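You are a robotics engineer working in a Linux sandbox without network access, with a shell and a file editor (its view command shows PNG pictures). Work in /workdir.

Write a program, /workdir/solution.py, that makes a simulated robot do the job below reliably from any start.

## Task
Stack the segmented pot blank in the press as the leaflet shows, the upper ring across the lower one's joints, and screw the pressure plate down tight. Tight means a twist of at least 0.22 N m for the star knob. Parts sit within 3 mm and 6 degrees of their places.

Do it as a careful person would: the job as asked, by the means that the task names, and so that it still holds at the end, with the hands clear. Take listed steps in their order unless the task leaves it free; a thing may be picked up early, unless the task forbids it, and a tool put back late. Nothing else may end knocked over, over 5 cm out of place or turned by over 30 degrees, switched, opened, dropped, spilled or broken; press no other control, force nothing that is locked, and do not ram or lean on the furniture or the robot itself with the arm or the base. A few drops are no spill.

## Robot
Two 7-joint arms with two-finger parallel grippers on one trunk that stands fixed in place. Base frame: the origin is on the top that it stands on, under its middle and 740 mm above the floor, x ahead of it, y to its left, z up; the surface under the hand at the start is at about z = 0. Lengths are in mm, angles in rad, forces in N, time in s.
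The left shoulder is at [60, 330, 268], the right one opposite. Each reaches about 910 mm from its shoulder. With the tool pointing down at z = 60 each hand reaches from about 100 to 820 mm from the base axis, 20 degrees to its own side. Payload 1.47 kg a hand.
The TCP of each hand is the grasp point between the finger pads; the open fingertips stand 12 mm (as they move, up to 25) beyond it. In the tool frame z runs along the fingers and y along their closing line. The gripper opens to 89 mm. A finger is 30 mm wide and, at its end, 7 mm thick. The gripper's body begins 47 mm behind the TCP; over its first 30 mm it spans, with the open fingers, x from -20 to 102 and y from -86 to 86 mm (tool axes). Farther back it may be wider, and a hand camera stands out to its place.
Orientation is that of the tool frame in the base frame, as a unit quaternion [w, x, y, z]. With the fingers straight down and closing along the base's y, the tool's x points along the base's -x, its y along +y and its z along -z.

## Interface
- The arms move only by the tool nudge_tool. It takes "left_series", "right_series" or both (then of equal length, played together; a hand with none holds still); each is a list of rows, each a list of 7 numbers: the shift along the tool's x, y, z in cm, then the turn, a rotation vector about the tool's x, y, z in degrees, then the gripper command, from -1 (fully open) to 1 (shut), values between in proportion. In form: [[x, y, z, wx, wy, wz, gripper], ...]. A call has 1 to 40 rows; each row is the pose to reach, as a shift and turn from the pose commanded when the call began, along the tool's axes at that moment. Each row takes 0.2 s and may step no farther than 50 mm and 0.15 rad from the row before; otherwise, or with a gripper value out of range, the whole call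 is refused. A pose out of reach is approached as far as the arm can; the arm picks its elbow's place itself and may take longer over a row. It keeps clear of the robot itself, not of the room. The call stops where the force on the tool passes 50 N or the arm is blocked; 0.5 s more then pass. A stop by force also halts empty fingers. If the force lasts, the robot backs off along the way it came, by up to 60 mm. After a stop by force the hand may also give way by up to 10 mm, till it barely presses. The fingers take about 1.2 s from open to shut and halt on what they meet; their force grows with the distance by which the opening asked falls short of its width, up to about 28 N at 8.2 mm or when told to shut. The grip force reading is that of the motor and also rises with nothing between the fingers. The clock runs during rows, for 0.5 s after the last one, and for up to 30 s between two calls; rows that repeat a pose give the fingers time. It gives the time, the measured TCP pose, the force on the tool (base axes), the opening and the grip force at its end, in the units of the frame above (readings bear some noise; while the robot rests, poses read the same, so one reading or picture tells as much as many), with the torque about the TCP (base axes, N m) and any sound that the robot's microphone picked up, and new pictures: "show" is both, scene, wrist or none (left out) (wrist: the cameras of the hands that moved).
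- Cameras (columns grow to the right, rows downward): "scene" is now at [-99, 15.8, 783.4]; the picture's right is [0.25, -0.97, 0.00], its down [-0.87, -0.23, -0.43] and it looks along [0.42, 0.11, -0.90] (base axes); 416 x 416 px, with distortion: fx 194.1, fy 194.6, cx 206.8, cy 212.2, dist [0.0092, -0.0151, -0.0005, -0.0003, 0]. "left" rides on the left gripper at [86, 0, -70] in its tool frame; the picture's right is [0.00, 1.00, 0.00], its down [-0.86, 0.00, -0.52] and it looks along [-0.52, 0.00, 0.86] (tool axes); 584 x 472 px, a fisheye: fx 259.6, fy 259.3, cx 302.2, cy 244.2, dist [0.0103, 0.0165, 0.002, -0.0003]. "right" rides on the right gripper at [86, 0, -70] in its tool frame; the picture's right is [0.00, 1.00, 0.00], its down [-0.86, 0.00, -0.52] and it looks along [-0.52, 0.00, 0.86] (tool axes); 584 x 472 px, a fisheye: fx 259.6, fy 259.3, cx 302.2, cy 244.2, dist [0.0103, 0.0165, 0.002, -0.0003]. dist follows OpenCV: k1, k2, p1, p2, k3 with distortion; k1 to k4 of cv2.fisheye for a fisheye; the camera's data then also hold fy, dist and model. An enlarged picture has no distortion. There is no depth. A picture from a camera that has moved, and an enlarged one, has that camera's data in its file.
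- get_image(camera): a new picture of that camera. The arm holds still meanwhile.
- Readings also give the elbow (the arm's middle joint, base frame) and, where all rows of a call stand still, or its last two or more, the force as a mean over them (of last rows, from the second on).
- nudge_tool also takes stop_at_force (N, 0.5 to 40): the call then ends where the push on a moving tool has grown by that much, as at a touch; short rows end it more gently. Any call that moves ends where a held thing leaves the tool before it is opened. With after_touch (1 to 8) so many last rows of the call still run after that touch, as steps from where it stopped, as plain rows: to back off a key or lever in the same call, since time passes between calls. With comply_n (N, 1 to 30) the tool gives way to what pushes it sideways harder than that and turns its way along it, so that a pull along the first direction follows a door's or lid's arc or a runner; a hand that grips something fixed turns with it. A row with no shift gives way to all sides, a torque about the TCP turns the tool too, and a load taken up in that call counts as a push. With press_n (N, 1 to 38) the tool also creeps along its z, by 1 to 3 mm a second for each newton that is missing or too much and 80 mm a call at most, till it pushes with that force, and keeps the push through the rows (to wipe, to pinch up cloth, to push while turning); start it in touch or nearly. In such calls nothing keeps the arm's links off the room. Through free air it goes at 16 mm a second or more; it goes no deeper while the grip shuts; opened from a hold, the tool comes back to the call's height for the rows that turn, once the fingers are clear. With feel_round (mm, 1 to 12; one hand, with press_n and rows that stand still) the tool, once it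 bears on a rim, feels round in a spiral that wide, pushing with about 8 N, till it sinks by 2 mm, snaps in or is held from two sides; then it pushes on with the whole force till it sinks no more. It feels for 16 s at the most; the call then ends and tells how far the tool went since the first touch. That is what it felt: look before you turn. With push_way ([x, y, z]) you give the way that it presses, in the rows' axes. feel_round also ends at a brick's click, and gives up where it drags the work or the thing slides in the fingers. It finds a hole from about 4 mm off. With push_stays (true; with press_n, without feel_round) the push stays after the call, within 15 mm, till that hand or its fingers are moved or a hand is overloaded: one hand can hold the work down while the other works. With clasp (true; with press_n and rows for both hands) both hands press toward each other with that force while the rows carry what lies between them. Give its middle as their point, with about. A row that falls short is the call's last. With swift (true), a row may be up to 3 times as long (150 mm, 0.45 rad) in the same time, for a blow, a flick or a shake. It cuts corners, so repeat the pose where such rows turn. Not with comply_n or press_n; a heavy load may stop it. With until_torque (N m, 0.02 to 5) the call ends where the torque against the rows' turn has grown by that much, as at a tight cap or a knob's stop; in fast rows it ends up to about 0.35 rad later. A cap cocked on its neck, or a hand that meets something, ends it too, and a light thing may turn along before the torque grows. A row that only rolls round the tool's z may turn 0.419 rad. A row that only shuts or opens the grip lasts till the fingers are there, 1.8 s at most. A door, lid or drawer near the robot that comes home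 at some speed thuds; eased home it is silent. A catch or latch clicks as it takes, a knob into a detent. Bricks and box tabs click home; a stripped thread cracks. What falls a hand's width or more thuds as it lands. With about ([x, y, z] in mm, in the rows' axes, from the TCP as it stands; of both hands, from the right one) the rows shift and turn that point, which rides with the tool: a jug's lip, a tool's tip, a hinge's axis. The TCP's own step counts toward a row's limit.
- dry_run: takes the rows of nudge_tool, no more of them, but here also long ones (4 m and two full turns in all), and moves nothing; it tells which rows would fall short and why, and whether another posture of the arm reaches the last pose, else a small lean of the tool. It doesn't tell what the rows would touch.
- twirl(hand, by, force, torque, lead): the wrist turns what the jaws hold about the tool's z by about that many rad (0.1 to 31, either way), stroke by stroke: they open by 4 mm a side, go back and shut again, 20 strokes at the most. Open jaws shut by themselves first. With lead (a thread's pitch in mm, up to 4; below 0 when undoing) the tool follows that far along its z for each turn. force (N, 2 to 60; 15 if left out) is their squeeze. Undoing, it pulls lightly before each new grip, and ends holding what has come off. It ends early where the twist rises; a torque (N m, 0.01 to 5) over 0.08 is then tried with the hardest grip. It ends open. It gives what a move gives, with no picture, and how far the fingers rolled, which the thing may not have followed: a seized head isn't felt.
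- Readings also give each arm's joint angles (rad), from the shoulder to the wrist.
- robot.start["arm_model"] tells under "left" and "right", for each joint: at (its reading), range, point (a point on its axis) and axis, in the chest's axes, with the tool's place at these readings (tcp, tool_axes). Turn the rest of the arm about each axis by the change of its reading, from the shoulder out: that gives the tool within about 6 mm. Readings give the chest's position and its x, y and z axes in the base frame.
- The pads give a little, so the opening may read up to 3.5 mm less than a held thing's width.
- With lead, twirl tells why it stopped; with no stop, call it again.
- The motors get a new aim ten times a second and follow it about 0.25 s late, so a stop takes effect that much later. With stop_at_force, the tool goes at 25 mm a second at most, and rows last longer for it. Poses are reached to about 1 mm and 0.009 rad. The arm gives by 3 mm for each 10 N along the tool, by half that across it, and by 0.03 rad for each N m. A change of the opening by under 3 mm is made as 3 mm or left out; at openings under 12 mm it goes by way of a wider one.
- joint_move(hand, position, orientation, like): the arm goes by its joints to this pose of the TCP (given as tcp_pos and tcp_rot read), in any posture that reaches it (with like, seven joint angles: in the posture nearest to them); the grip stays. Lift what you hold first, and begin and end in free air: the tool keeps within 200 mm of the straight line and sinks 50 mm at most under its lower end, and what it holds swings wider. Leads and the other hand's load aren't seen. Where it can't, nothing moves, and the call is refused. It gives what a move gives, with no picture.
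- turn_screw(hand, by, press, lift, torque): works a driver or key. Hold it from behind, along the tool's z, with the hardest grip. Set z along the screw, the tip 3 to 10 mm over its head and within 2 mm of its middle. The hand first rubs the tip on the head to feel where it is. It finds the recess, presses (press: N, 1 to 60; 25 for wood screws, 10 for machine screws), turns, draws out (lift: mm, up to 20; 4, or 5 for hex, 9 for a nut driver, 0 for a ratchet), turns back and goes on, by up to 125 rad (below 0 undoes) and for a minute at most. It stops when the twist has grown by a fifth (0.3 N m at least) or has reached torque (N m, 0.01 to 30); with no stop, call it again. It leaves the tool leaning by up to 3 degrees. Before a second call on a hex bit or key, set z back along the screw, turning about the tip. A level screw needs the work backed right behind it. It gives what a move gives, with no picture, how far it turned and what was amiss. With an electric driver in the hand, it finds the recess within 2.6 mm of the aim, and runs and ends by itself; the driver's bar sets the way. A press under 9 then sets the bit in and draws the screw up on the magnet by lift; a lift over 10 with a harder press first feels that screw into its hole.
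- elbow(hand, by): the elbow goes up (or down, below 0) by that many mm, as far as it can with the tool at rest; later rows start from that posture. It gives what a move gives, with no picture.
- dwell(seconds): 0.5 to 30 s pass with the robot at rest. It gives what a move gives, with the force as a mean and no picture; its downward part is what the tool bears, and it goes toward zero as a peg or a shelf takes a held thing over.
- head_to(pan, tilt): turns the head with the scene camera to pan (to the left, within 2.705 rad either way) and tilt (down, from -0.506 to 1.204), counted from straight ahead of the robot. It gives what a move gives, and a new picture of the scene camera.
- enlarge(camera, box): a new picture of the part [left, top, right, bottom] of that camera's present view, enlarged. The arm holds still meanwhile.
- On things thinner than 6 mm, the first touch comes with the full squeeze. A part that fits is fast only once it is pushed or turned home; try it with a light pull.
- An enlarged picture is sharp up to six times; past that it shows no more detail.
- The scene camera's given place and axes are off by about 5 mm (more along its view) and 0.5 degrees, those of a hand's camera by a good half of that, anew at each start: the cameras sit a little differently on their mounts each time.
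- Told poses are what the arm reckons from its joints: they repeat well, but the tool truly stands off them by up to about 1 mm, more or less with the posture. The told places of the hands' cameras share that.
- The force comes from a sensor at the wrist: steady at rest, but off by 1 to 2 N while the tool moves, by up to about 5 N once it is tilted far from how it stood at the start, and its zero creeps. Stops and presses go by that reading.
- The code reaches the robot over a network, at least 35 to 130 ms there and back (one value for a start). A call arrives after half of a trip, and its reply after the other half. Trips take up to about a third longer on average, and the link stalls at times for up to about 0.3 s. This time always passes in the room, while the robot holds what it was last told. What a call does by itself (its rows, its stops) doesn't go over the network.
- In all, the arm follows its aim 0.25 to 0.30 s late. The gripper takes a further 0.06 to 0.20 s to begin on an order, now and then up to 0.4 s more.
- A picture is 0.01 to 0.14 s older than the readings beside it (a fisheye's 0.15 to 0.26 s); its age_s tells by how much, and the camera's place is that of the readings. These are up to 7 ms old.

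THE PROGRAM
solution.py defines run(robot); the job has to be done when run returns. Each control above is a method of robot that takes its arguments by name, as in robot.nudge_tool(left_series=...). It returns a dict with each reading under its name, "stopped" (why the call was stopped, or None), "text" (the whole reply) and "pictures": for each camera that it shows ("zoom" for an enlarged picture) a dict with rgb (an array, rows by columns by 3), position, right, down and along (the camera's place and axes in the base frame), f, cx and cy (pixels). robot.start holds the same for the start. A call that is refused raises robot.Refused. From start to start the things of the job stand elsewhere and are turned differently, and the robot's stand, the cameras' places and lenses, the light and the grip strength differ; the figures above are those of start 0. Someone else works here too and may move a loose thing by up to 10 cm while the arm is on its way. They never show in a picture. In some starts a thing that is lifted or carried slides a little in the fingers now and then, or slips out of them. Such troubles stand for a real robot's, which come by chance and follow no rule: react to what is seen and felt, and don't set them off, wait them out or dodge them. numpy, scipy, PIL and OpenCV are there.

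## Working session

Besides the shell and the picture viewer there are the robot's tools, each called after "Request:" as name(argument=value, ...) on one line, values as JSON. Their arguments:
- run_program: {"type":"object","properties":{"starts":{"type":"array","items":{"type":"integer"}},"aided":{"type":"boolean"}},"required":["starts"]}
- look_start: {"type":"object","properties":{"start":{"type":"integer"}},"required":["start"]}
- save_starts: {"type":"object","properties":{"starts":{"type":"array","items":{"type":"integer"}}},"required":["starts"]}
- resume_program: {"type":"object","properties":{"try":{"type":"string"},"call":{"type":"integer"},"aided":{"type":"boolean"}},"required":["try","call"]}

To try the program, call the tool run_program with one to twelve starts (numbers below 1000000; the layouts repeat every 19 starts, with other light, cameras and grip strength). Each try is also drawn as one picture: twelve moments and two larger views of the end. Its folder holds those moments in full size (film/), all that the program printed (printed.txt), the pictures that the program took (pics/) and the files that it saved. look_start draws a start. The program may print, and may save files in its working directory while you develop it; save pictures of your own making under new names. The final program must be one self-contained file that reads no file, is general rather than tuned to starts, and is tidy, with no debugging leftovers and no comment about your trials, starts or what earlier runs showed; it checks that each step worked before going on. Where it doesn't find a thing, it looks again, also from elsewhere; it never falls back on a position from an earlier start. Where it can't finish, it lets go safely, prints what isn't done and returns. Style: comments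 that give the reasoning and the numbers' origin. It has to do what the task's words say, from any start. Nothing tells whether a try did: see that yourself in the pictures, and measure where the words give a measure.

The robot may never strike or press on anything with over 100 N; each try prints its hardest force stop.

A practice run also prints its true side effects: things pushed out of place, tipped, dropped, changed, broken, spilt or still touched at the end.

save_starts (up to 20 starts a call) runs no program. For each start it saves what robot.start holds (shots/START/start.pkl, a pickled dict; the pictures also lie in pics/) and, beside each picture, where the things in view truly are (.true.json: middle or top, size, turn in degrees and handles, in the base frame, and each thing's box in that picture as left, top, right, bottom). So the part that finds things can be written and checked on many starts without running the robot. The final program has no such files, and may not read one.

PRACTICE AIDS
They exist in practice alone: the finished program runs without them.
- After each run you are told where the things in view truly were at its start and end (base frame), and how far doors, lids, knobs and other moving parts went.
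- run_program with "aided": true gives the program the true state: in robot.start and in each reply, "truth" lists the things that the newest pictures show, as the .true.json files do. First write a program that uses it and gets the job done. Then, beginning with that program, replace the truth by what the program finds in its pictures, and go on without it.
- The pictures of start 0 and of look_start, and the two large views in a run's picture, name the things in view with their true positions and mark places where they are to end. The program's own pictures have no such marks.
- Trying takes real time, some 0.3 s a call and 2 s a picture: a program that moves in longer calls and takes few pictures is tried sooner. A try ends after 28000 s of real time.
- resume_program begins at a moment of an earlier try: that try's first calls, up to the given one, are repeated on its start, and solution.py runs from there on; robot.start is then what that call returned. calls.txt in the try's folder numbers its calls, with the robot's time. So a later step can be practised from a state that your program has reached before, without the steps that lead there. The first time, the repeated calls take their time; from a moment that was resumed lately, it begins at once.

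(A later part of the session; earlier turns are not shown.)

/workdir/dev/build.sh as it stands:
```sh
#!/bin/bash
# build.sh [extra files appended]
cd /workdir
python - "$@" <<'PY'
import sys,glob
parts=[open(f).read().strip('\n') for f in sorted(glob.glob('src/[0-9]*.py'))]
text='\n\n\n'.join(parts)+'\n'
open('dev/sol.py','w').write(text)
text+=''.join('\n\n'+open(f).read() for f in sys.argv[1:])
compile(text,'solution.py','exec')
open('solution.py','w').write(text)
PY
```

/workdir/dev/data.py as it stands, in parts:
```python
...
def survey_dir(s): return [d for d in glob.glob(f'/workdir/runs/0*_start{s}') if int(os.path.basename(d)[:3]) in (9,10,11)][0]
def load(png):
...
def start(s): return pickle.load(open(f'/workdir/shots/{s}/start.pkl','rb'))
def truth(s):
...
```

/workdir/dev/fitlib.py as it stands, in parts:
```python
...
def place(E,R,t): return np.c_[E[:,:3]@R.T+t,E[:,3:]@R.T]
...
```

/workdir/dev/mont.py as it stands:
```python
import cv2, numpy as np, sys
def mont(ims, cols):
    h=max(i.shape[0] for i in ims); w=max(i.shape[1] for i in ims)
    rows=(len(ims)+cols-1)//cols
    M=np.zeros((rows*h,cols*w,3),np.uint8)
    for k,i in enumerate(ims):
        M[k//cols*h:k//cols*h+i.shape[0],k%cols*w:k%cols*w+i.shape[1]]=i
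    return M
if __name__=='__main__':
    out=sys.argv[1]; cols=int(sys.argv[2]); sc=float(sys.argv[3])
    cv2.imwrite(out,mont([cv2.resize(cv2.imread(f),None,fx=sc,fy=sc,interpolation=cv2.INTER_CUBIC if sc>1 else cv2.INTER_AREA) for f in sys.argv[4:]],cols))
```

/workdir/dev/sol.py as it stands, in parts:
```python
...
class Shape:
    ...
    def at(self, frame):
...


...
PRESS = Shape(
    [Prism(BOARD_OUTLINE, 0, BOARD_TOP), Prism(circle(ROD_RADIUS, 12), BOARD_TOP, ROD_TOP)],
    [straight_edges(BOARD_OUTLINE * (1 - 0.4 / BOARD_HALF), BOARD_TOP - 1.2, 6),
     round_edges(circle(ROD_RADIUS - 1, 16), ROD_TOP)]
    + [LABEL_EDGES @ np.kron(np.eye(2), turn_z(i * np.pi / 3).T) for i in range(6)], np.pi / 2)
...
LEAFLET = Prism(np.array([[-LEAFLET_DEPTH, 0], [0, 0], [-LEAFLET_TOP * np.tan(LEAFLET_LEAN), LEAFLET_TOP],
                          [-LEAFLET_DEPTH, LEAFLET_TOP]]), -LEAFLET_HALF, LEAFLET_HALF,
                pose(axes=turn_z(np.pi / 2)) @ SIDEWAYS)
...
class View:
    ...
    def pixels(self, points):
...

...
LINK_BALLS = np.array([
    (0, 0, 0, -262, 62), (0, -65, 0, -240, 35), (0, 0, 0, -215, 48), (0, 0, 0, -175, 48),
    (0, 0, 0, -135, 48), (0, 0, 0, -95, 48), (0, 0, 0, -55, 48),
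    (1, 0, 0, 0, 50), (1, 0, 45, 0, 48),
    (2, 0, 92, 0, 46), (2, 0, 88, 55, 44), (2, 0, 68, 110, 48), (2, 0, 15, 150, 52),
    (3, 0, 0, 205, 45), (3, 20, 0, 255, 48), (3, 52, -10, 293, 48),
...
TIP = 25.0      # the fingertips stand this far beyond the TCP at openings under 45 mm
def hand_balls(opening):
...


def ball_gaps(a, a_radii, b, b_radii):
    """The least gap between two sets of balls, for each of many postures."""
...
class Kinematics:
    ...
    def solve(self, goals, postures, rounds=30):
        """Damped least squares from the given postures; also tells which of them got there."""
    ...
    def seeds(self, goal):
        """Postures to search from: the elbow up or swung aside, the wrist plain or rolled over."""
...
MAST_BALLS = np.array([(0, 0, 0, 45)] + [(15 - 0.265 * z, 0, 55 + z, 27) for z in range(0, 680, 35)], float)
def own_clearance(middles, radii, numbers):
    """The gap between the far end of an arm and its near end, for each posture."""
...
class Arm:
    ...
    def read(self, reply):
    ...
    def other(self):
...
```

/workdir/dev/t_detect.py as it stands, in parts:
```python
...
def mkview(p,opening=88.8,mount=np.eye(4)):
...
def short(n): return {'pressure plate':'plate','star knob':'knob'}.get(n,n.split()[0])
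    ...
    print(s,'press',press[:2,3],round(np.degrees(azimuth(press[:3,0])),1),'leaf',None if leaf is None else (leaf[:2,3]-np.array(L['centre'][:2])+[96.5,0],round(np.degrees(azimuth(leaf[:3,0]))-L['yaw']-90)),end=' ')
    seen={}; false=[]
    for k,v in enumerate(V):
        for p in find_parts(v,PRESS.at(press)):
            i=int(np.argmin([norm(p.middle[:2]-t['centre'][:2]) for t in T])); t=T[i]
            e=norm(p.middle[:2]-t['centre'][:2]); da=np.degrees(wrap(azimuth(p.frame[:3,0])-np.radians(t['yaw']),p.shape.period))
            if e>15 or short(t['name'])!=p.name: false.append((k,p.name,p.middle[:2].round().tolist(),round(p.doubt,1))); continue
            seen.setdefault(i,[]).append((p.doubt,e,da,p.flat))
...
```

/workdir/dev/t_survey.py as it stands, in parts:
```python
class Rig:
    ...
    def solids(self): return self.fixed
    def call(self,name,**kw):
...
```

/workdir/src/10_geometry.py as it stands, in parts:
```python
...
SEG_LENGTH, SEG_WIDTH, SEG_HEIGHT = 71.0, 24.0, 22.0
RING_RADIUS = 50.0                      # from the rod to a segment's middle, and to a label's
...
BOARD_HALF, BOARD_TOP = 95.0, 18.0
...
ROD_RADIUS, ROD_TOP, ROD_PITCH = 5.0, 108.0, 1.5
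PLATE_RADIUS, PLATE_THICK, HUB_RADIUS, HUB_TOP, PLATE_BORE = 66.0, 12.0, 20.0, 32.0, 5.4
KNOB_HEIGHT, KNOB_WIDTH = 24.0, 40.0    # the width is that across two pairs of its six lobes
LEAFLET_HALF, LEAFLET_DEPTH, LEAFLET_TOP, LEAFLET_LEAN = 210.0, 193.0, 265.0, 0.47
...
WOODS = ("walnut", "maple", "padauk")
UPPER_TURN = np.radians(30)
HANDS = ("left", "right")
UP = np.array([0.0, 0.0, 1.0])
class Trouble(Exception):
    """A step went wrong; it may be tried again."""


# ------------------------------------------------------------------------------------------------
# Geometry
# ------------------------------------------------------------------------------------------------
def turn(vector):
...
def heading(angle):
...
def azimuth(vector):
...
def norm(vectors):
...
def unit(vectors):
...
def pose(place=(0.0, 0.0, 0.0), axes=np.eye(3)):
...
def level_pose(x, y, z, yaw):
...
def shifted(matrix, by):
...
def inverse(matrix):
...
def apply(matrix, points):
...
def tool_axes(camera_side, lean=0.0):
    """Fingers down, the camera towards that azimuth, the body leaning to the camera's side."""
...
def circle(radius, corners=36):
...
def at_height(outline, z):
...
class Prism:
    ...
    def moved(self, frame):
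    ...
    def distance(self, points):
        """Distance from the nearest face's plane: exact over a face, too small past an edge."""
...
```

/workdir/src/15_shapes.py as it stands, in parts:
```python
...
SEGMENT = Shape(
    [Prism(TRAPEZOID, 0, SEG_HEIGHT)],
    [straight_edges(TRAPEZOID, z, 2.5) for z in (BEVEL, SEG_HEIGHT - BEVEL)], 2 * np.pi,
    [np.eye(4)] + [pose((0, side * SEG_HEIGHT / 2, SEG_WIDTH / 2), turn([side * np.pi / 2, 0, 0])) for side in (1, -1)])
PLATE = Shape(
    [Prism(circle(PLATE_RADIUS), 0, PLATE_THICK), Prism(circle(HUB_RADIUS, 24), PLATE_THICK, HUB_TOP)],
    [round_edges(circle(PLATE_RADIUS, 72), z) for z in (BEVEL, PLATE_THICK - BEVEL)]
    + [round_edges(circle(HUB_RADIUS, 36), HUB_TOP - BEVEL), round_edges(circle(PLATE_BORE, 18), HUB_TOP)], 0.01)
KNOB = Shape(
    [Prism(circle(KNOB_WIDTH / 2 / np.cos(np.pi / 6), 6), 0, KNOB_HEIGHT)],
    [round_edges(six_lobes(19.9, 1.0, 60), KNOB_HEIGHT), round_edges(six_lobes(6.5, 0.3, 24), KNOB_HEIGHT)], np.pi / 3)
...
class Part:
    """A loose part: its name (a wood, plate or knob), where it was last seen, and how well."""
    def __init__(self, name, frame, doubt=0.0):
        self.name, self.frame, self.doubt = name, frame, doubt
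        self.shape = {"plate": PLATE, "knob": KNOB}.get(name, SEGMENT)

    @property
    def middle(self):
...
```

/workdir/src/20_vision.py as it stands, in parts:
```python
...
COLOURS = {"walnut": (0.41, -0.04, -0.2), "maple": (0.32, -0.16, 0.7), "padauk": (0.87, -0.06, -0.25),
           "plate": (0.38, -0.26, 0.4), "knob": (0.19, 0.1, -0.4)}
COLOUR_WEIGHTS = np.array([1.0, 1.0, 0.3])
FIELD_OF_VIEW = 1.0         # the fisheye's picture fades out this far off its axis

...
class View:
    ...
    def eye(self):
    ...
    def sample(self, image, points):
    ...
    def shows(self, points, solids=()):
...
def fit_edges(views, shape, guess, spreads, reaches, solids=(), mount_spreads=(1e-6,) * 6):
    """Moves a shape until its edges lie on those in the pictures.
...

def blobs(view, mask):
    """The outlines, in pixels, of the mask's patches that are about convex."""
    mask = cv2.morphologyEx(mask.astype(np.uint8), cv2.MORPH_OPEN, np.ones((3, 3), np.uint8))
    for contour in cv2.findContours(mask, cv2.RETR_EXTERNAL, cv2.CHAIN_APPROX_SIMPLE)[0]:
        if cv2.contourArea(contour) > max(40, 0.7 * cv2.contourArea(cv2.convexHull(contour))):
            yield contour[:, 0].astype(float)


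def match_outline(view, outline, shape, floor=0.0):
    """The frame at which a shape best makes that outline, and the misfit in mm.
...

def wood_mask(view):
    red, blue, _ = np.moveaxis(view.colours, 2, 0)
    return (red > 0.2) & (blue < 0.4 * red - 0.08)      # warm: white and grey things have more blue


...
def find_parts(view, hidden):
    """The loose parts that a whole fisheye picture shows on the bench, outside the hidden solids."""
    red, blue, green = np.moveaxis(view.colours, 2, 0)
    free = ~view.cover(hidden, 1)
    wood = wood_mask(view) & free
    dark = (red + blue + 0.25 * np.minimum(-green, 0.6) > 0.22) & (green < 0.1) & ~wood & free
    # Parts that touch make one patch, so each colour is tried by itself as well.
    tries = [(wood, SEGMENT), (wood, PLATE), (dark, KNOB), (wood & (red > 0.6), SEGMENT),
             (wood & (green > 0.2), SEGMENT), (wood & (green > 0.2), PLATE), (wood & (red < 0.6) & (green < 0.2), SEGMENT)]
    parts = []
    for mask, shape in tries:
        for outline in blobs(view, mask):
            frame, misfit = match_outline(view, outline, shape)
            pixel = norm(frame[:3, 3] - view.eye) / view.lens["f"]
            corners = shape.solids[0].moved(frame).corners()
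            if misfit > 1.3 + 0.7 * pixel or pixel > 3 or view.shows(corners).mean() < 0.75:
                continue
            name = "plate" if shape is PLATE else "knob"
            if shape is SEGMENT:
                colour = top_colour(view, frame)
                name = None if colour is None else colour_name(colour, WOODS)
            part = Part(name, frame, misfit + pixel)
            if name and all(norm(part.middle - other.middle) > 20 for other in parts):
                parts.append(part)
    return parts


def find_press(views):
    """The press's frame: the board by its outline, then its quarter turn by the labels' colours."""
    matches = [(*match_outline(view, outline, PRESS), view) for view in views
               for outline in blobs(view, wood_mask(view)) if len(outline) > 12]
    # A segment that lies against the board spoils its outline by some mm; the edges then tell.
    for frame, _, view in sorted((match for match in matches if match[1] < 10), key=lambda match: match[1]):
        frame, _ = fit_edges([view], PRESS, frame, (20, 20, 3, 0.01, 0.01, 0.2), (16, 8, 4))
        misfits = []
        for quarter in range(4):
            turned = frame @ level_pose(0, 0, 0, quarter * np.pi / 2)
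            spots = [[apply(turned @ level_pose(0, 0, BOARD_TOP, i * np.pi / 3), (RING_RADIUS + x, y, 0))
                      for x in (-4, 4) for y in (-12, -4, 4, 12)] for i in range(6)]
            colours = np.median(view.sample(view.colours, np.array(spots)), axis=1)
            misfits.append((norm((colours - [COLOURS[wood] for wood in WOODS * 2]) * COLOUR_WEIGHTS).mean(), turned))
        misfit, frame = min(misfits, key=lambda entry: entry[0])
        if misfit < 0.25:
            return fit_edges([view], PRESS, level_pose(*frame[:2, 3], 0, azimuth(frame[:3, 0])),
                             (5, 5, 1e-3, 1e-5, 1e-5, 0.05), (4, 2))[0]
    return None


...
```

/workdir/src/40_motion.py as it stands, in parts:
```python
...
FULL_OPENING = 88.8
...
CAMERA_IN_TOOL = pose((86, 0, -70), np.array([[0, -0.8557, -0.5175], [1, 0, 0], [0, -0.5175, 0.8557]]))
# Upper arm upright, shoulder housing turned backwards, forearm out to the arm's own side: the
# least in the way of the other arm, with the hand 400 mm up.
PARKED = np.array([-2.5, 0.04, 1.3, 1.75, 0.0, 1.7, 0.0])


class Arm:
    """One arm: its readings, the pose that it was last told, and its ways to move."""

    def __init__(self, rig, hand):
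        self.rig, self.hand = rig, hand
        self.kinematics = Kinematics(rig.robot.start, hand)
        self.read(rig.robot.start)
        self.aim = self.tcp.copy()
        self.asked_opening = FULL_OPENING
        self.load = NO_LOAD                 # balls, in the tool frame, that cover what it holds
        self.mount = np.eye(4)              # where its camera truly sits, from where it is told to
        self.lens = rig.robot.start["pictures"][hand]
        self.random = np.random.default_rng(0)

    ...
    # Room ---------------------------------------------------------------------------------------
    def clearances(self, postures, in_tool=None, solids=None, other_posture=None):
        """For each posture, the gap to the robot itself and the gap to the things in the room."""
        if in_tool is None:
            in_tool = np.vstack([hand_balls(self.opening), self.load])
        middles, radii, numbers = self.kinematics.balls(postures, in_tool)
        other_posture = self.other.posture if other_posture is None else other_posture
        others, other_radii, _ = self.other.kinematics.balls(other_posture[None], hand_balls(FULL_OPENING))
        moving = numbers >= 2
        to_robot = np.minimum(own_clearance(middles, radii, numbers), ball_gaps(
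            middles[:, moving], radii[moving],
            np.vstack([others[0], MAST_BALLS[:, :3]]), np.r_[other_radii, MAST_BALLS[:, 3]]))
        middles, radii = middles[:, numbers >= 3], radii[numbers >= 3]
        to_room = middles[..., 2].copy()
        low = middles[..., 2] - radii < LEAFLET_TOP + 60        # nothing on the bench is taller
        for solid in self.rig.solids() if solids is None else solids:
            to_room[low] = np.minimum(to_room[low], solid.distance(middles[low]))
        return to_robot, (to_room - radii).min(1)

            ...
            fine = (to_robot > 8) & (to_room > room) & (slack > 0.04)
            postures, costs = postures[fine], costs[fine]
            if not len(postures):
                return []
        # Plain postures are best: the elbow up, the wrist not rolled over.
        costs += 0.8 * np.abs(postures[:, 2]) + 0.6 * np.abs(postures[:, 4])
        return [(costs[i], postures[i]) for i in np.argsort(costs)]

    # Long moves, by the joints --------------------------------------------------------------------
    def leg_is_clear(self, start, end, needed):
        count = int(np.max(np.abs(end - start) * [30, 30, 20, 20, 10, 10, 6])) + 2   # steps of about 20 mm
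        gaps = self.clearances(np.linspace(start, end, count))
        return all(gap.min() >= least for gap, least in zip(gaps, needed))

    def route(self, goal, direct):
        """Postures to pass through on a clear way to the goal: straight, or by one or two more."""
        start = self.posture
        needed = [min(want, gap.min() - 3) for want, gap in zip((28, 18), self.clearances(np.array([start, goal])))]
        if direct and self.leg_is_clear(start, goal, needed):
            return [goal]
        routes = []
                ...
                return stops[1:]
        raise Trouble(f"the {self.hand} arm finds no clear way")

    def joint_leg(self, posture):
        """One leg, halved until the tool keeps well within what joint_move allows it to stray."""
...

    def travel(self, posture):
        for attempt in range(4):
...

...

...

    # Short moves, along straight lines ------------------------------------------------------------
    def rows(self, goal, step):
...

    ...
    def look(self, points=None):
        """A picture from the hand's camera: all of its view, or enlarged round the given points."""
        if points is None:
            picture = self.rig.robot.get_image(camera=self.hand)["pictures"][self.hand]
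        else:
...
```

```bash
cd /workdir && python - <<'EOF'
s=open('src/20_vision.py').read()
i=s.index('def find_press(views)')
s=s[:i]+'''def find_pattern(views, region, z, is_thing, regions, yaws):
    """Where on a level plane a thing meets the bench as a pattern says, and how well (up to 1).

    The pattern is a function of x and y in the thing's frame that gives the region that has to
    show the thing and the region that has to show the bench.
    """
    cell = 3.0
    xs, ys = np.arange(*region[:2], cell), np.arange(*region[2:], cell)
    points = np.dstack([*np.meshgrid(xs, ys), np.full((len(ys), len(xs)), z)])
    votes = np.zeros(points.shape[:2])
    for view in views:
        colours = view.sample(view.colours, points)
        near = unit(view.eye - points)[..., 2] > 0.5        # flat sights are coarse and often blocked
        votes += (1.0 * is_thing(colours) - (np.abs(colours[..., 0]) < 0.1)) * near * view.shows(
            points.reshape(-1, 3)).reshape(votes.shape)
    x, y = np.meshgrid(np.arange(-45, 46) * cell, np.arange(-85, 86) * cell)
    found = []
    for yaw in np.radians(yaws):
        thing, bench = regions(x * np.cos(yaw) + y * np.sin(yaw), y * np.cos(yaw) - x * np.sin(yaw))
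        kernel = (1.0 * thing - bench) / (thing.sum() + bench.sum())
        scores = cv2.filter2D(np.clip(votes, -1, 1), -1, kernel, borderType=cv2.BORDER_CONSTANT)
        found.append((level_pose(*points.reshape(-1, 3)[scores.argmax(), :2], 0, yaw), scores.max()))
    return max(found, key=lambda entry: entry[1])


def find_press(views):
    """The press's frame: the board by its outline, then its quarter turn by the labels' colours."""
    def rim(x, y):
        out = np.maximum(np.abs(x), np.abs(y)) - BOARD_HALF
        return (out < 0) & (out > -15), (out > 0) & (out < 15)

    frame, score = find_pattern(views, (50, 700, -750, 750), BOARD_TOP, is_wood, rim, np.arange(-45, 45, 3))
    if score < 0.4:
        return None
    corners = PRESS.solids[0].moved(frame).corners()
    view = max(views, key=lambda view: view.shows(corners).mean() - norm(view.eye - frame[:3, 3]) / 1000)
    frame = fit_edges([view], PRESS, frame, LEVEL_SPREADS, (8, 5))[0]
    spots = np.array([[apply(level_pose(0, 0, BOARD_TOP, i * np.pi / 3), (RING_RADIUS + x, y, 0))
                       for x in (-4, 4) for y in (-12, -4, 4, 12)] for i in range(6)])
    turns = [frame @ level_pose(0, 0, 0, quarter * np.pi / 2) for quarter in range(4)]
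    misfits = [norm((np.median(view.sample(view.colours, apply(turned, spots)), axis=1)
                     - [COLOURS[wood] for wood in WOODS * 2]) * COLOUR_WEIGHTS).mean() for turned in turns]
    return turns[np.argmin(misfits)] if min(misfits) < 0.25 else None


def find_leaflet(views, press):
    """The leaflet's frame, by the line behind the press where the green bench turns into paper."""
    def is_paper(colours):
        return (colours > (0.1, -0.04, 0.0)).all(-1)

    def foot(x, y):
        margin = (x > 0) & (x < 8)          # the blank strip under the drawings
        beside = np.abs(y) - LEAFLET_HALF
        return margin & (beside < 0), (x < 0) & (x > -8) & (beside < 0) | margin & (beside > 0) & (beside < 40)

    x, y = press[:2, 3]
    frame, score = find_pattern(views, (x + 90, x + 340, y - 450, y + 450), 0, is_paper, foot, np.arange(-10, 11))
    return frame if score > 0.5 else None
'''
s=s.replace('''def wood_mask(view):
    red, blue, _ = np.moveaxis(view.colours, 2, 0)
    return (red > 0.2) & (blue < 0.4 * red - 0.08)      # warm: white and grey things have more blue
''','''def is_wood(colours):
    red, blue, _ = np.moveaxis(colours, -1, 0)
    return (red > 0.2) & (blue < 0.4 * red - 0.08)      # warm: white and grey things have more blue
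''').replace("wood_mask(view)","is_wood(view.colours)")
s=s.replace('''FIELD_OF_VIEW = 1.0 ''','''LEVEL_SPREADS = (5, 5, 1e-3, 1e-5, 1e-5, 0.1)       # for fit_edges: a thing that lies flat at a known height
FIELD_OF_VIEW = 1.0 ''')
open('src/20_vision.py','w').write(s)
s=open('dev/t_detect.py').read()
s=s.replace("find_parts(v,PRESS.at(press))","find_parts(v,PRESS.at(press)+[LEAFLET.moved(leaf)])")
s=s.replace("    seen={}; false=[]","""    seen={}; false=[]
    P=level_pose(*(np.round((press[:2,3]-[0,40])/50)*50+[0,40]),0,0); PR[s]=P
    for h in 'lr':
        W=[v for v in V if v.lens['file'].split('_')[-1][0]==h]
        for v in W: v.mount=np.eye(4)
        fit_edges(W,PRESS,P,(1e-3,)*6,(8,5,3),mount_spreads=(3,3,3,.005,.005,.005))""")
open('dev/t_detect.py','w').write(s)
EOF
dev/build.sh dev/t_survey.py; python dev/t_detect.py | sed 's/np.float64//g; s/array//g'
```

```text
0 press [347.11 186.77] 0.1 leaf (([-4.39, -1.23]), 0) miss [] false [] maxerr 6.9 3 side 0 t 0.7 0.1 1.1
1 press [348.28  40.75] -0.1 leaf (([-1.22,  0.75]), 0) miss [] false [] maxerr 2.3 3 side 0 t 0.6 0.1 1.7
2 press [ 350.68 -306.21] -0.1 leaf (([-1.82,  6.79]), 0) miss [] false [(4, 'walnut', [279.0, 479.0], (5.9))] maxerr 3.4 3 side 0 t 0.6 0.1 1.9
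3 press [347.19 186.  ] -179.8 leaf (([2.69, 7.  ]), 0) miss [] false [(0, 'maple', [461.0, -206.0], (4.6))] maxerr 2.9 3 side 0 t 0.6 0.1 1.6
4 press [347.7   90.39] 0.4 leaf (([-3.8 , -4.61]), 0) miss [] false [(4, 'walnut', [515.0, 437.0], (5.7))] maxerr 3.9 5 side 0 t 0.6 0.1 1.4
5 press [348.89 186.53] 0.6 leaf (([-1.61, -0.47]), 0) miss [] false [(3, 'walnut', [277.0, 975.0], (5.5))] maxerr 2.2 6 side 0 t 0.6 0.1 1.2
6 press [350.94  -4.98] 178.4 leaf (([2.44, 2.02]), 0) miss [] false [] maxerr 4.3 3 side 0 t 0.6 0.1 1.2
7 press [349.49 188.54] 0.2 leaf (([-0.01,  6.54]), 0) miss [] false [(3, 'walnut', [274.0, 972.0], (5.3))] maxerr 3.8 4 side 0 t 0.6 0.1 1.3
8 press [353.84  93.57] 179.7 leaf (([2.34, 1.57]), 0) miss [] false [(3, 'maple', [589.0, 906.0], (4.4))] maxerr 3.5 3 side 0 t 0.6 0.1 1.2
9 press [353.04 189.77] 0.1 leaf (([ 0.54, -6.23]), 1) miss [] false [] maxerr 3.1 4 side 0 t 0.6 0.1 1.5
10 press [352.7  -11.05] -0.0 leaf (([ 1.2 , 12.95]), 0) miss [] false [] maxerr 3.2 6 side 0 t 0.6 0.1 1.3
11 press [ 350.57 -111.26] -0.4 leaf (([ 1.07, -5.26]), 0) miss [('maple', [18.0, -221.0])] false [(2, 'walnut', [277.0, 686.0], (5.8))] maxerr 4.5 3 side 0 t 0.6 0.1 1.1
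12 press [352.32  -9.88] -0.2 leaf (([1.82, 0.12]), 0) miss [] false [] maxerr 4.4 7 side 0 t 0.6 0.1 1.1
13 press [298.81  39.18] 0.5 leaf (([-0.69, -1.82]), 0) miss [] false [(3, 'walnut', [640.0, 925.0], (4.8))] maxerr 2.9 2 side 0 t 0.6 0.1 1.0
14 press [296.81  45.98] 180.0 leaf (([-2.69, -2.02]), 0) miss [('knob', [32.0, 239.0])] false [(2, 'maple', [402.0, -404.0], (4.3))] maxerr 3.4 3 side 0 t 0.6 0.1 1.1
15 press [347.59  87.72] 0.1 leaf (([-0.91,  3.72]), 1) miss [] false [] maxerr 2.9 3 side 0 t 0.6 0.1 1.2
16 press [350.11 192.11] 0.2 leaf (([-1.39,  3.11]), 0) miss [] false [(3, 'walnut', [275.0, 979.0], (5.2))] maxerr 7.3 8 side 0 t 0.6 0.1 1.4
17 press [346.13  85.8 ] 0.5 leaf (([-1.37, 10.8 ]), 0) miss [] false [(3, 'maple', [599.0, 914.0], (5.5))] maxerr 3.2 8 side 0 t 0.6 0.1 1.1
18 press [350.38 187.79] 0.5 leaf (([ 3.88, -3.21]), 0) miss [] false [(3, 'walnut', [274.0, 975.0], (5.5))] maxerr 4.4 6 side 0 t 0.6 0.1 1.1
```

```bash
cd /workdir && python - <<'EOF'
import sys; sys.path.insert(0,'dev')
from t_detect import *
from mont import mont
out=[]
for s,c in ((11,(18,-221,11)),(14,(32,239,12))):
    for f in sorted(glob.glob(survey_dir(s)+'/pics/0*_[lr]*.png'))[2:]:
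        v=mkview(load(f)); u=v.pixels(np.array(c,float)).astype(int)
        im=np.pad(v.lens['rgb'][...,::-1],((200,200),(200,200),(0,0)))[u[1]+160:u[1]+240,u[0]+160:u[0]+240]
        out.append(cv2.resize(im,None,fx=3,fy=3,interpolation=cv2.INTER_CUBIC))
        print(s,u,np.degrees(np.arccos(unit(c-v.eye)@v.frame[:3,2])).round())
cv2.imwrite('dev/m.png',mont(out,8))
EOF
```

```text
11 [123  67] 54.0
11 [ 23 105] 66.0
11 [249  42] 45.0
11 [441  56] 51.0
14 [365  50] 44.0
14 [169  61] 49.0
14 [489  74] 55.0
14 [584 112] 66.0
```

View /workdir/dev/m.png

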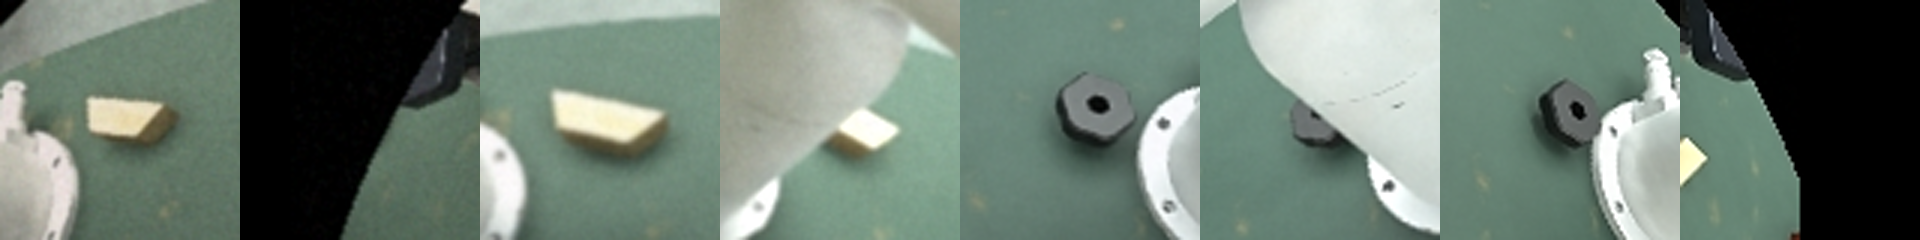

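```bash
cd /workdir && python - <<'EOF'
s=open('src/20_vision.py').read()
i=s.index('    wood = is_wood(view.colours) & free'); j=s.index('            frame, misfit = match_outline(view, outline, shape)')
s=s[:i]+'''    wood, bright = is_wood(view.colours), green > 0.2
    grey = red + blue + 0.25 * np.clip(-green, 0, 0.6) > 0.2
    # Parts that touch make one patch, so each colour is tried by itself as well. Glare bleaches
    # maple and lightens the knob, so wider masks follow the narrow ones.
    tries = [(wood, PLATE), (wood & bright, PLATE), (wood, SEGMENT), (wood & (red > 0.6), SEGMENT),
             (wood & (red < 0.6) & ~bright, SEGMENT), (wood & bright, SEGMENT), (red > 0.15, SEGMENT),
             (grey & ~wood & (green < -0.05), KNOB), (grey & ~wood & (green < 0.4), KNOB)]
    parts = []
    for mask, shape in tries:
        for outline in blobs(mask & free):
'''+s[j:]
s=s.replace("def blobs(view, mask)","def blobs(mask)")
s=s.replace('''            if name and all(norm(part.middle - other.middle) > 20 for other in parts):
''','''            if name and not any(part.overlaps(other) for other in parts):
''')
open('src/20_vision.py','w').write(s)
s=open('src/15_shapes.py').read()
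s+='''
    def overlaps(self, other):
        """Whether the two would lie in each other, so that they are one thing seen twice."""
        reach = max(PLATE_RADIUS if part.shape is PLATE else SEG_WIDTH for part in (self, other))
        return norm(self.middle - other.middle) < reach - 2
'''
open('src/15_shapes.py','w').write(s)
EOF
dev/build.sh dev/t_survey.py; python dev/t_detect.py | sed 's/np.float64//g; s/array//g; s/press.*miss/miss/'
```

```text
0 miss [] false [(3, 'walnut', [279.0, 979.0], (5.5))] maxerr 6.9 3 side 0 t 0.7 0.1 1.6
1 miss [] false [] maxerr 2.3 3 side 0 t 0.6 0.1 2.3
2 miss [] false [(4, 'walnut', [279.0, 479.0], (5.9))] maxerr 3.4 3 side 0 t 0.6 0.1 2.5
3 miss [] false [(3, 'walnut', [275.0, 975.0], (5.5))] maxerr 2.9 3 side 0 t 0.6 0.1 2.1
4 miss [] false [(4, 'walnut', [515.0, 437.0], (5.7))] maxerr 3.9 5 side 0 t 0.6 0.1 1.9
5 miss [] false [(3, 'walnut', [277.0, 975.0], (5.5))] maxerr 2.2 6 side 0 t 0.6 0.1 1.7
6 miss [] false [] maxerr 4.3 3 side 0 t 0.7 0.1 1.8
7 miss [] false [(3, 'walnut', [274.0, 972.0], (5.3))] maxerr 3.8 4 side 0 t 0.6 0.1 1.8
8 miss [] false [(3, 'maple', [589.0, 906.0], (4.4))] maxerr 3.5 3 side 0 t 0.6 0.1 1.7
9 miss [] false [] maxerr 3.1 4 side 0 t 0.6 0.1 2.0
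10 miss [] false [] maxerr 3.2 6 side 0 t 0.6 0.1 1.9
11 miss [] false [(2, 'walnut', [277.0, 686.0], (5.8))] maxerr 4.4 3 side 0 t 0.7 0.1 1.7
12 miss [] false [] maxerr 4.4 2 side 0 t 0.7 0.1 1.7
13 miss [] false [(3, 'walnut', [640.0, 925.0], (4.8))] maxerr 2.9 3 side 0 t 0.6 0.1 1.6
14 miss [] false [] maxerr 7.0 10 side 0 t 0.6 0.1 1.7
15 miss [] false [] maxerr 2.9 3 side 0 t 0.6 0.1 1.7
16 miss [] false [(3, 'walnut', [275.0, 979.0], (5.2))] maxerr 7.3 8 side 0 t 0.6 0.1 1.9
17 miss [] false [(3, 'maple', [599.0, 914.0], (5.5))] maxerr 3.2 8 side 0 t 0.6 0.1 1.5
18 miss [] false [(3, 'walnut', [274.0, 975.0], (5.5))] maxerr 4.4 6 side 0 t 0.6 0.1 1.6
```

```bash
cd /workdir && python - <<'EOF'
s=open('src/40_motion.py').read()
s=s.replace('''# least in the way of the other arm, with the hand 400 mm up.
PARKED = np.array([-2.5, 0.04, 1.3, 1.75, 0.0, 1.7, 0.0])''','''# least in the way of the other arm, with the hand higher than anything on the bench.
PARKED = np.array([-2.5, 0.04, 1.3, 1.65, 0.0, 1.7, 0.0])''')
s=s.replace('''        self.lens = rig.robot.start["pictures"][hand]
''','''        self.press = None                   # the press as this arm sees it, its own small errors included
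        self.parked = False
        self.lens = rig.robot.start["pictures"][hand]
''')
i=s.index('    def clearances('); j=s.index('    # Long moves, by the joints')
s=s[:i]+'''    def clearances(self, postures, in_tool, solids, other_posture, pads=True):
        """For each posture, the gap to the robot itself and the gap to the things in the room."""
        middles, radii, numbers = self.kinematics.balls(postures, in_tool)
        others, other_radii, _ = self.other.kinematics.balls(other_posture[None], hand_balls(FULL_OPENING))
        moving = numbers >= 2
        to_robot = np.minimum(own_clearance(middles, radii, numbers), ball_gaps(
            middles[:, moving], radii[moving],
            np.vstack([others[0], MAST_BALLS[:, :3]]), np.r_[other_radii, MAST_BALLS[:, 3]]))
        counted = np.r_[LINK_BALLS[:, 0] >= 3, pads | (in_tool[:, 2] < -20)]
        middles, radii = middles[:, counted], radii[counted]
        to_room = middles[..., 2].copy()
        for solid in solids:
            low = middles[..., 2] - radii < solid.corners()[:, 2].max() + 40
            to_room[low] = np.minimum(to_room[low], solid.distance(middles[low]))
        return to_robot, (to_room - radii).min(1)

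    def postures_for(self, poses, opening, solids, pads=True):
        """The postures at the first pose from which the tool can go on through the other poses.

        They come as (cost, posture), cheapest first, with the other arm taken to be parked. The
        controller keeps some 20 mm from the robot's body, so the cost rises steeply as the gap
        between the balls shrinks towards that. The pads may be left out where they are meant to
        come close to things.
        """
        kinematics = self.kinematics
        postures = np.vstack([kinematics.seeds(poses[-1]), self.posture])
        costs = np.zeros(len(postures))
        for number, goal in enumerate(poses[::-1]):
            solved, reached = kinematics.solve(goal, postures)
            if number:
                reached &= np.abs(solved - postures).max(1) < 1.0
            postures, costs = solved[reached], costs[reached]
            if not len(postures):
                return []
            to_robot, to_room = self.clearances(postures, hand_balls(opening), solids, PARKED, pads)
            slack = kinematics.slack(postures)
            costs = np.maximum(costs, 0.25 * np.maximum(0, 45 - to_robot) + 0.1 * np.maximum(0, 25 - to_room)
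                               + 20 * np.maximum(0, 0.25 - slack) + 5 * np.maximum(0, 0.7 - postures[:, 3]))
            fine = (to_robot > 8) & (to_room > 6) & (slack > 0.04)
            postures, costs = postures[fine], costs[fine]
            if not len(postures):
                return []
        # Plain postures are best: the elbow up, the wrist not rolled over.
        costs += 0.8 * np.abs(postures[:, 2]) + 0.6 * np.abs(postures[:, 4])
        return [(costs[i], postures[i]) for i in np.argsort(costs)]

    def gaps_now(self, postures):
        in_tool = np.vstack([hand_balls(self.opening), self.load])
        return self.clearances(postures, in_tool, self.rig.solids(), self.other.posture)

'''+s[j:]
s=s.replace("gaps = self.clearances(np.linspace(start, end, count))","gaps = self.gaps_now(np.linspace(start, end, count))")
s=s.replace("self.clearances(np.array([start, goal]))","self.gaps_now(np.array([start, goal]))")
i=s.index('    def travel(self, posture):'); j=s.index('    # Short moves, along')
s=s[:i]+'''    def follow_route(self, posture):
        self.parked = False
        for attempt in range(4):
            try:
                for stop in self.route(posture, direct=attempt == 0):
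                    self.joint_leg(stop)
                return
            except self.rig.robot.Refused as refusal:
                reason = refusal
        raise Unreachable(f"the {self.hand} arm may not go there: {reason}")

    def park(self):
        if not self.parked:
            self.follow_route(PARKED)
            self.parked = True

    def travel(self, options):
        """Goes to the plainest of some (cost, posture) that is near at hand, the other arm parked."""
        if not options:
            raise Unreachable(f"the {self.hand} arm cannot reach a pose")
        self.other.park()
        self.follow_route(min(options, key=lambda option: option[0] + 0.3 * norm(option[1] - self.posture))[1])

    def travel_to(self, goal):
        self.travel(self.postures_for([goal], self.opening, self.rig.solids()))

'''+s[j:]
s=s.replace('raise Trouble(f"the {self.hand} arm finds no clear way")','raise Unreachable(f"the {self.hand} arm finds no clear way")')
s=s.replace('''        """A picture from the hand's camera: all of its view, or enlarged round the given points."""
''','''        """A picture from the hand's camera: all of its view, or enlarged round the given points."""
        self.rig.call("dwell", seconds=0.5)     # a picture is up to 0.26 s old, and the arm follows late
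''')
s=s.replace('''

class Arm:''','''

def camera_at(place, side, lean):
    """The tool's pose that puts its camera at this place."""
    tool = pose(axes=tool_axes(side, lean))
    return shifted(tool, place - (tool @ CAMERA_IN_TOOL)[:3, 3])


class Arm:''',1)
open('src/40_motion.py','w').write(s)
s=open('src/10_geometry.py').read()
s=s.replace('''    """A step went wrong; it may be tried again."""
''','''    """A step went wrong; it may be tried again."""


class Unreachable(Trouble):
    """An arm could not get to a pose; another grip or the other arm may do."""
''')
open('src/10_geometry.py','w').write(s)
EOF
cat > src/50_plan.py <<'EOF'
# ------------------------------------------------------------------------------------------------
# Places and grips
# ------------------------------------------------------------------------------------------------
HOVER = 60.0        # the hand looks at a part from this far above its grip, and carries it as high

# Over the lower ring the hand's knuckle and body would meet the rod, so the hand leans along the
# segment, towards the camera: the body is thin on the other side. 16 degrees leave some 5 mm.
LEAN = np.radians(16)
GRIP_DEPTH = 8.0    # of the fingertips on a segment; a leaning pad's lower corner goes 4 mm deeper


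class Place:
    """Where a part belongs, in the press's frame, and the leans that the hand may have there."""

    def __init__(self, name, title, frame, leans):
        self.name, self.title, self.frame, self.leans = name, title, frame, leans
        self.outward = unit(frame[:3, 3] * [1, 1, 0])


def ring_places(upper):
    # The lower ring's channel sets its radius. The upper ring lies free, so it gets 0.7 mm more,
    # which opens each joint by as much and keeps a segment from nudging its neighbours.
    radius, leans = (RING_RADIUS + 0.7, (0.0, LEAN, -LEAN)) if upper else (RING_RADIUS, (LEAN,))
    return [Place(wood, f"{('first', 'second')[half]} {wood} segment of the {'upper' if upper else 'lower'} ring",
                  level_pose(0, 0, BOARD_TOP + upper * SEG_HEIGHT, number * np.pi / 3 + half * np.pi + upper * UPPER_TURN)
                  @ level_pose(radius, 0, 0, np.pi / 2), leans)
            for number, wood in enumerate(WOODS) for half in (0, 1)]


LOWER_RING, UPPER_RING = ring_places(False), ring_places(True)
PLATE_PLACE = Place("plate", "pressure plate", pose(UP * (BOARD_TOP + 2 * SEG_HEIGHT)), (0.0, LEAN, -LEAN))
KNOB_PLACE = Place("knob", "star knob", shifted(PLATE_PLACE.frame, UP * HUB_TOP), (0.0,))


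def grip_frame(part, side, lean, along=0.0, depth=None):
    """The tool's frame in the part's own, for a grip from above; side counts from the part's x."""
    if depth is None:
        depth = GRIP_DEPTH if part.shape is SEGMENT else 13.0
    axes = tool_axes(azimuth(part.frame[:3, 0]) + side, lean)
    top = part.shape.solids[-1].moved(part.frame).corners()[:, 2].max()
    # A leaning pad overhangs towards the camera. Set back by half of that, it takes up the least
    # room between the neighbours in the ring.
    overhang = (depth + 15 * np.sin(abs(lean))) * np.tan(lean) if part.shape is SEGMENT else 0.0
    tip = np.r_[part.middle[:2], top - depth] + (along - overhang / 2) * heading(azimuth(part.frame[:3, 0]) + side)
    return inverse(part.frame) @ pose(tip - TIP * axes[:, 2], axes)


def grip_sides(part):
    """Where the camera may stand: so that the pads meet two opposite faces."""
    count = 2 if part.shape is SEGMENT else 6
    return np.arange(count) * 2 * np.pi / count


def grip_width(part):
    if part.shape is SEGMENT:
        return SEG_WIDTH if part.flat else SEG_HEIGHT
    return 2 * HUB_RADIUS if part.shape is PLATE else KNOB_WIDTH


def pad_gap(tool, opening, solids):
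    """The least gap between the two pads, which the balls cover too coarsely, and the solids."""
    heights = np.arange(0, 43, 6)
    points = np.array([(x, side * (opening / 2 + share * thick), TIP - height)
                       for height, thick in zip(heights, np.interp(heights, (10, 42), (7, 15)))
                       for x in np.linspace(-15, 15, 7) for side in (-1, 1) for share in (0, 1)])
    points = apply(tool, points)
    return min([points[:, 2].min()] + [solid.distance(points).min() for solid in solids])


def widest_opening(part, tool, solids):
    """An opening at which the pads go down round the part and miss all else, or None."""
    for spare, gap in ((18, 4), (11, 2), (6, 1)):
        if pad_gap(tool, grip_width(part) + spare, solids) > gap:
            return grip_width(part) + spare
    return None


def load_balls(part, grip):
    """Balls, in the tool frame, that cover a part held by this grip."""
    if part.shape is PLATE:
        balls = np.c_[at_height(circle(50, 12), PLATE_THICK / 2), np.full(12, 19)]
    elif part.shape is KNOB:
        balls = np.array([[0, 0, KNOB_HEIGHT / 2, 24]])
    else:
        balls = np.array([[x, 0, SEG_HEIGHT / 2, 17] for x in (-24, 0, 24)])
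    return np.c_[apply(inverse(grip), balls[:, :3]), balls[:, 3]]


def way_in(place, press, frame=None):
    """Frames of a part on its way: where the arm's long move ends, close above its place, in it."""
    seat = press @ place.frame if frame is None else frame
    outward = press[:3, :3] @ place.outward
    if place.name in WOODS:
        # From outside, as the knuckle can't pass over the rod; 8 mm above the ring's top.
        return shifted(seat, 45 * outward + 55 * UP), shifted(seat, 4 * outward + (SEG_HEIGHT + 8) * UP), seat
    above = ROD_TOP - seat[2, 3]
    return shifted(seat, (above + 45) * UP), shifted(seat, (above + 8) * UP), seat


class Pick:
    """One way to take a part: the arm, the grip, the opening and the postures above the part."""

    def __init__(self, rig, arm, part, grip, tag):
        self.arm, self.part, self.grip, self.tag = arm, part, grip, (arm.hand, *tag)
        tool, solids = part.frame @ grip, rig.solids(without=part, rod=part in rig.loose)
        self.opening = None if self.tag in part.failed else widest_opening(part, tool, solids)
        self.postures = self.opening and arm.postures_for([shifted(tool, HOVER * UP), tool], self.opening, solids, False)
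        if self.postures:
            # Elbow room is worth something, and so is not having to change arms.
            self.cost = self.postures[0][0] + 0.15 * (18 + grip_width(part) - self.opening) + 0.5 * arm.parked
EOF
python - <<'EOF'
s=open('/workdir/src/15_shapes.py').read()
s=s.replace('''        self.shape = {"plate": PLATE, "knob": KNOB}.get(name, SEGMENT)
''','''        self.shape = {"plate": PLATE, "knob": KNOB}.get(name, SEGMENT)
        self.failed = set()         # the ways to take it that came to nothing where it now lies
''')
open('/workdir/src/15_shapes.py','w').write(s)
EOF
dev/build.sh
cat > dev/t_plan.py <<'EOF'
import sys,time; sys.path.insert(0,'/workdir/dev')
from t_detect import *
class Rb: pass
class R0:
    def __init__(s,n):
        s.robot=Rb(); s.robot.start=start(n); s.arms={}
        for h in HANDS: s.arms[h]=Arm(s,h)
        s.press=pickle.load(open('/workdir/dev/presses.pkl','rb'))[n]; T=truth(n)
        L=[t for t in T if t['name']=='leaflet'][0]
        s.leaf=level_pose(L['centre'][0]-96.5,L['centre'][1],0,np.radians(L['yaw']+90))
        s.loose=[Part(short(t['name']),level_pose(*t['centre'][:2],0,np.radians(t['yaw']))) for t in T if short(t['name']) in COLOURS]
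    def solids(s,without=None,rod=True): return [LEAFLET.moved(s.leaf)]+PRESS.at(s.press)[:1+rod]+[x for p in s.loose if p is not without for x in p.solids()]
if __name__=='__main__':
  for n in range(19):
    r=R0(n); t0=time.time(); rep=[]
    for p in r.loose:
        res=[]
        for lean in (LEAN,0,-LEAN):
            P=[Pick(r,a,p,grip_frame(p,sd,lean),(sd,lean)) for a in r.arms.values() for sd in grip_sides(p)]
            res.append(min([q.cost for q in P if q.postures],default=99))
        if (res[0] if p.shape is SEGMENT else res[1])>4: rep.append(f"{p.name[:3]}{p.middle[:2].round().astype(int).tolist()}:{np.round(res).astype(int).tolist()}")
    seg=Part('maple',np.eye(4)); w={}
    for h,a in r.arms.items():
        w[h]=[[min([c for c,_ in a.postures_for([f@grip_frame(seg,sd,LEAN) for f in way_in(pl,r.press)],24,r.solids(rod=False),False)],default=99) for sd in (0,np.pi)] for pl in LOWER_RING]
    print(n,r.press[:2,3],' '.join(rep),'| slots worst',{h[0]:(np.max(np.min(v,1)).round(1).item(),np.max(v).round(1).item()) for h,v in w.items()},'%.0fs'%(time.time()-t0),flush=True)
EOF
python dev/t_plan.py
```

```text
0 [350. 190.] pad[115, 431]:[8, 10, 9] | slots worst {'l': (0.2, 1.9), 'r': (0.2, 0.2)} 4s
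1 [350.  40.] kno[183, 350]:[0, 7, 8] | slots worst {'l': (0.2, 1.0), 'r': (0.2, 0.3)} 4s
2 [ 350. -310.]  | slots worst {'l': (99.0, 99.0), 'r': (1.8, 2.1)} 4s
3 [350. 190.] map[464, 286]:[99, 99, 99] pad[181, 393]:[5, 3, 12] | slots worst {'l': (0.2, 1.9), 'r': (0.2, 0.2)} 4s
4 [350.  90.] map[121, 417]:[99, 99, 99] | slots worst {'l': (0.2, 1.1), 'r': (0.2, 0.2)} 4s
5 [350. 190.]  | slots worst {'l': (0.2, 1.9), 'r': (0.2, 0.2)} 4s
6 [350. -10.] wal[466, -77]:[99, 99, 99] pad[366, -130]:[99, 99, 99] wal[65, -162]:[4, 1, 1] | slots worst {'l': (0.2, 0.8), 'r': (0.2, 0.8)} 4s
7 [350. 190.] pad[471, 232]:[99, 99, 99] | slots worst {'l': (0.2, 1.9), 'r': (0.2, 0.2)} 4s
8 [350.  90.]  | slots worst {'l': (0.2, 1.1), 'r': (0.2, 0.2)} 4s
9 [350. 190.]  | slots worst {'l': (0.2, 1.9), 'r': (0.2, 0.2)} 4s
10 [350. -10.] kno[143, 398]:[5, 12, 13] | slots worst {'l': (0.2, 0.8), 'r': (0.2, 0.8)} 5s
11 [ 350. -110.] map[18, -221]:[5, 7, 8] | slots worst {'l': (0.2, 0.2), 'r': (0.2, 1.4)} 4s
12 [350. -10.]  | slots worst {'l': (0.2, 0.8), 'r': (0.2, 0.8)} 4s
13 [300.  40.]  | slots worst {'l': (0.2, 0.8), 'r': (0.2, 0.3)} 4s
14 [300.  40.] kno[32, 239]:[5, 99, 99] | slots worst {'l': (0.2, 0.8), 'r': (0.2, 0.3)} 4s
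15 [350.  90.]  | slots worst {'l': (0.2, 1.1), 'r': (0.2, 0.2)} 4s
16 [350. 190.]  | slots worst {'l': (0.2, 1.9), 'r': (0.2, 0.2)} 4s
17 [350.  90.] wal[352, -26]:[99, 99, 99] | slots worst {'l': (0.2, 1.1), 'r': (0.2, 0.2)} 4s
18 [350. 190.]  | slots worst {'l': (0.2, 1.9), 'r': (0.2, 0.2)} 4s
```

```bash
cd /workdir && cat > dev/t_plan2.py <<'EOF'
from t_plan import *
for n,xy in ((3,(464,286)),(6,(466,-77)),(6,(366,-130)),(7,(471,232)),(17,(352,-26))):
    r=R0(n); p=min(r.loose,key=lambda p:norm(p.middle[:2]-xy)); S=r.solids(p)
    print(n,xy,'gap to board',r.solids()[1].distance(p.solids()[0].corners()*[1,1,0]+UP).min().round(1), 'yaw',np.degrees(azimuth(p.frame[:3,0])).round())
    for depth in (8,5,3.5):
        print('  ',depth,[round(float(pad_gap(p.frame@grip_frame(p,0,0,al,depth),30,S)),1) for al in (-28,-20,-12,-6,0,6,12,20,28)])
for n,xy in ((4,(121,417)),(14,(32,239)),(10,(143,398)),(0,(115,431))):
    r=R0(n); p=min(r.loose,key=lambda p:norm(p.middle[:2]-xy))
    print(n,xy,p.name)
    for lean in (-60,-45,-30,-16,0,16,30,45,60):
        P=[(Pick(r,a,p,grip_frame(p,sd,np.radians(lean),al),(sd,lean)),sd,al) for a in r.arms.values() for sd in grip_sides(p) for al in ((0,-15,15) if p.shape is SEGMENT else (0,))]
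        print('  ',lean,sorted([(round(float(q.cost),1),q.arm.hand[0],round(np.degrees(sd)),al) for q,sd,al in P if q.postures])[:4])
EOF
cd dev && python t_plan2.py
```

```text
3 (464, 286) gap to board 1.8 yaw 75.0
   8 [-4.0, -4.0, -4.0, -4.0, -4.0, -2.0, 3.7, 9.7, 14.0]
   5 [-1.0, -1.0, -1.0, -1.0, -1.0, -1.0, 3.7, 9.7, 17.0]
   3.5 [0.5, 0.5, 0.5, 0.5, 0.5, 0.5, 3.7, 9.7, 17.4]
6 (466, -77) gap to board 6.5 yaw 83.0
   8 [-3.6, -3.9, -3.9, -3.4, -2.7, -1.9, -1.2, -0.2, 0.7]
   5 [-1.0, -1.0, -1.0, -1.0, -1.0, -1.0, -1.0, -0.2, 0.7]
   3.5 [0.5, 0.5, 0.5, 0.5, 0.5, 0.5, 0.5, 0.5, 0.7]
6 (366, -130) gap to board 1.2 yaw -45.0
   8 [-4.0, -4.0, -4.0, -4.0, -1.2, 3.1, 7.3, 12.6, 14.0]
   5 [-1.0, -1.0, -1.0, -1.0, -1.0, 3.1, 7.3, 12.6, 17.0]
   3.5 [0.5, 0.5, 0.5, 0.5, 0.5, 3.1, 7.3, 12.6, 18.3]
7 (471, 232) gap to board 2.5 yaw 133.0
   8 [10.0, 13.0, 7.9, 3.8, -0.3, -4.0, -4.0, -4.0, -4.0]
   5 [11.3, 13.0, 7.9, 3.8, -0.3, -1.0, -1.0, -1.0, -1.0]
   3.5 [12.0, 13.0, 7.9, 3.8, 0.5, 0.5, 0.5, 0.5, 0.5]
17 (352, -26) gap to board 4.4 yaw 13.0
   8 [2.5, 0.7, -1.1, -2.5, -3.8, -4.0, -4.0, -4.0, -4.0]
   5 [2.5, 0.7, -1.0, -1.0, -1.0, -1.0, -1.0, -1.0, -1.0]
   3.5 [2.5, 0.7, 0.5, 0.5, 0.5, 0.5, 0.5, 0.5, 0.5]
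4 (121, 417) maple
   -60 [(9.9, 'l', 0, -15), (11.0, 'l', 0, 0), (11.1, 'r', 0, -15), (12.3, 'r', 0, 0)]
   -45 [(9.1, 'l', 0, -15), (10.9, 'l', 0, 0), (12.8, 'l', 0, 15)]
   -30 [(9.3, 'l', 0, -15), (11.8, 'l', 0, 0)]
   -16 [(12.9, 'l', 0, -15)]
   0 []
   16 [(12.9, 'l', 180, 15)]
   30 [(8.1, 'r', 180, 15), (10.5, 'l', 180, 15), (11.9, 'l', 180, 0)]
   45 [(9.8, 'r', 180, 15), (10.3, 'l', 180, 15), (11.0, 'r', 180, 0), (12.4, 'l', 180, 0)]
   60 []
14 (32, 239) knob
   -60 []
   -45 []
   -30 []
   -16 []
   0 []
   16 [(4.9, 'r', 240, 0)]
   30 [(6.4, 'r', 240, 0), (8.3, 'l', 240, 0)]
   45 []
   60 []
10 (143, 398) knob
   -60 []
   -45 []
   -30 [(10.3, 'l', 120, 0), (10.8, 'l', 60, 0), (11.7, 'l', 180, 0)]
   -16 [(12.7, 'l', 60, 0)]
   0 [(12.0, 'l', 300, 0)]
   16 [(5.4, 'l', 300, 0), (12.7, 'l', 240, 0)]
   30 [(5.5, 'l', 300, 0), (11.7, 'l', 0, 0), (11.7, 'l', 240, 0)]
   45 []
   60 []
0 (115, 431) padauk
   -60 [(6.2, 'l', 180, -15), (8.5, 'l', 180, 0), (10.5, 'l', 180, 15)]
   -45 [(4.4, 'l', 180, -15), (6.9, 'l', 180, 0), (9.5, 'l', 180, 15)]
   -30 [(5.3, 'l', 180, -15), (7.5, 'l', 180, 0), (10.0, 'l', 180, 15)]
   -16 [(7.5, 'l', 180, -15), (8.7, 'l', 180, 0), (11.0, 'l', 180, 15)]
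   0 [(7.0, 'l', 0, 15), (10.3, 'l', 0, 0), (10.7, 'l', 180, -15)]
   16 [(5.2, 'l', 0, 15), (7.8, 'l', 0, 0), (10.2, 'l', 0, -15)]
   30 [(5.3, 'l', 0, 15), (7.9, 'l', 0, 0), (10.2, 'l', 0, -15)]
   45 [(5.7, 'l', 0, 15), (8.1, 'l', 0, 0), (10.6, 'l', 0, -15)]
   60 []
```

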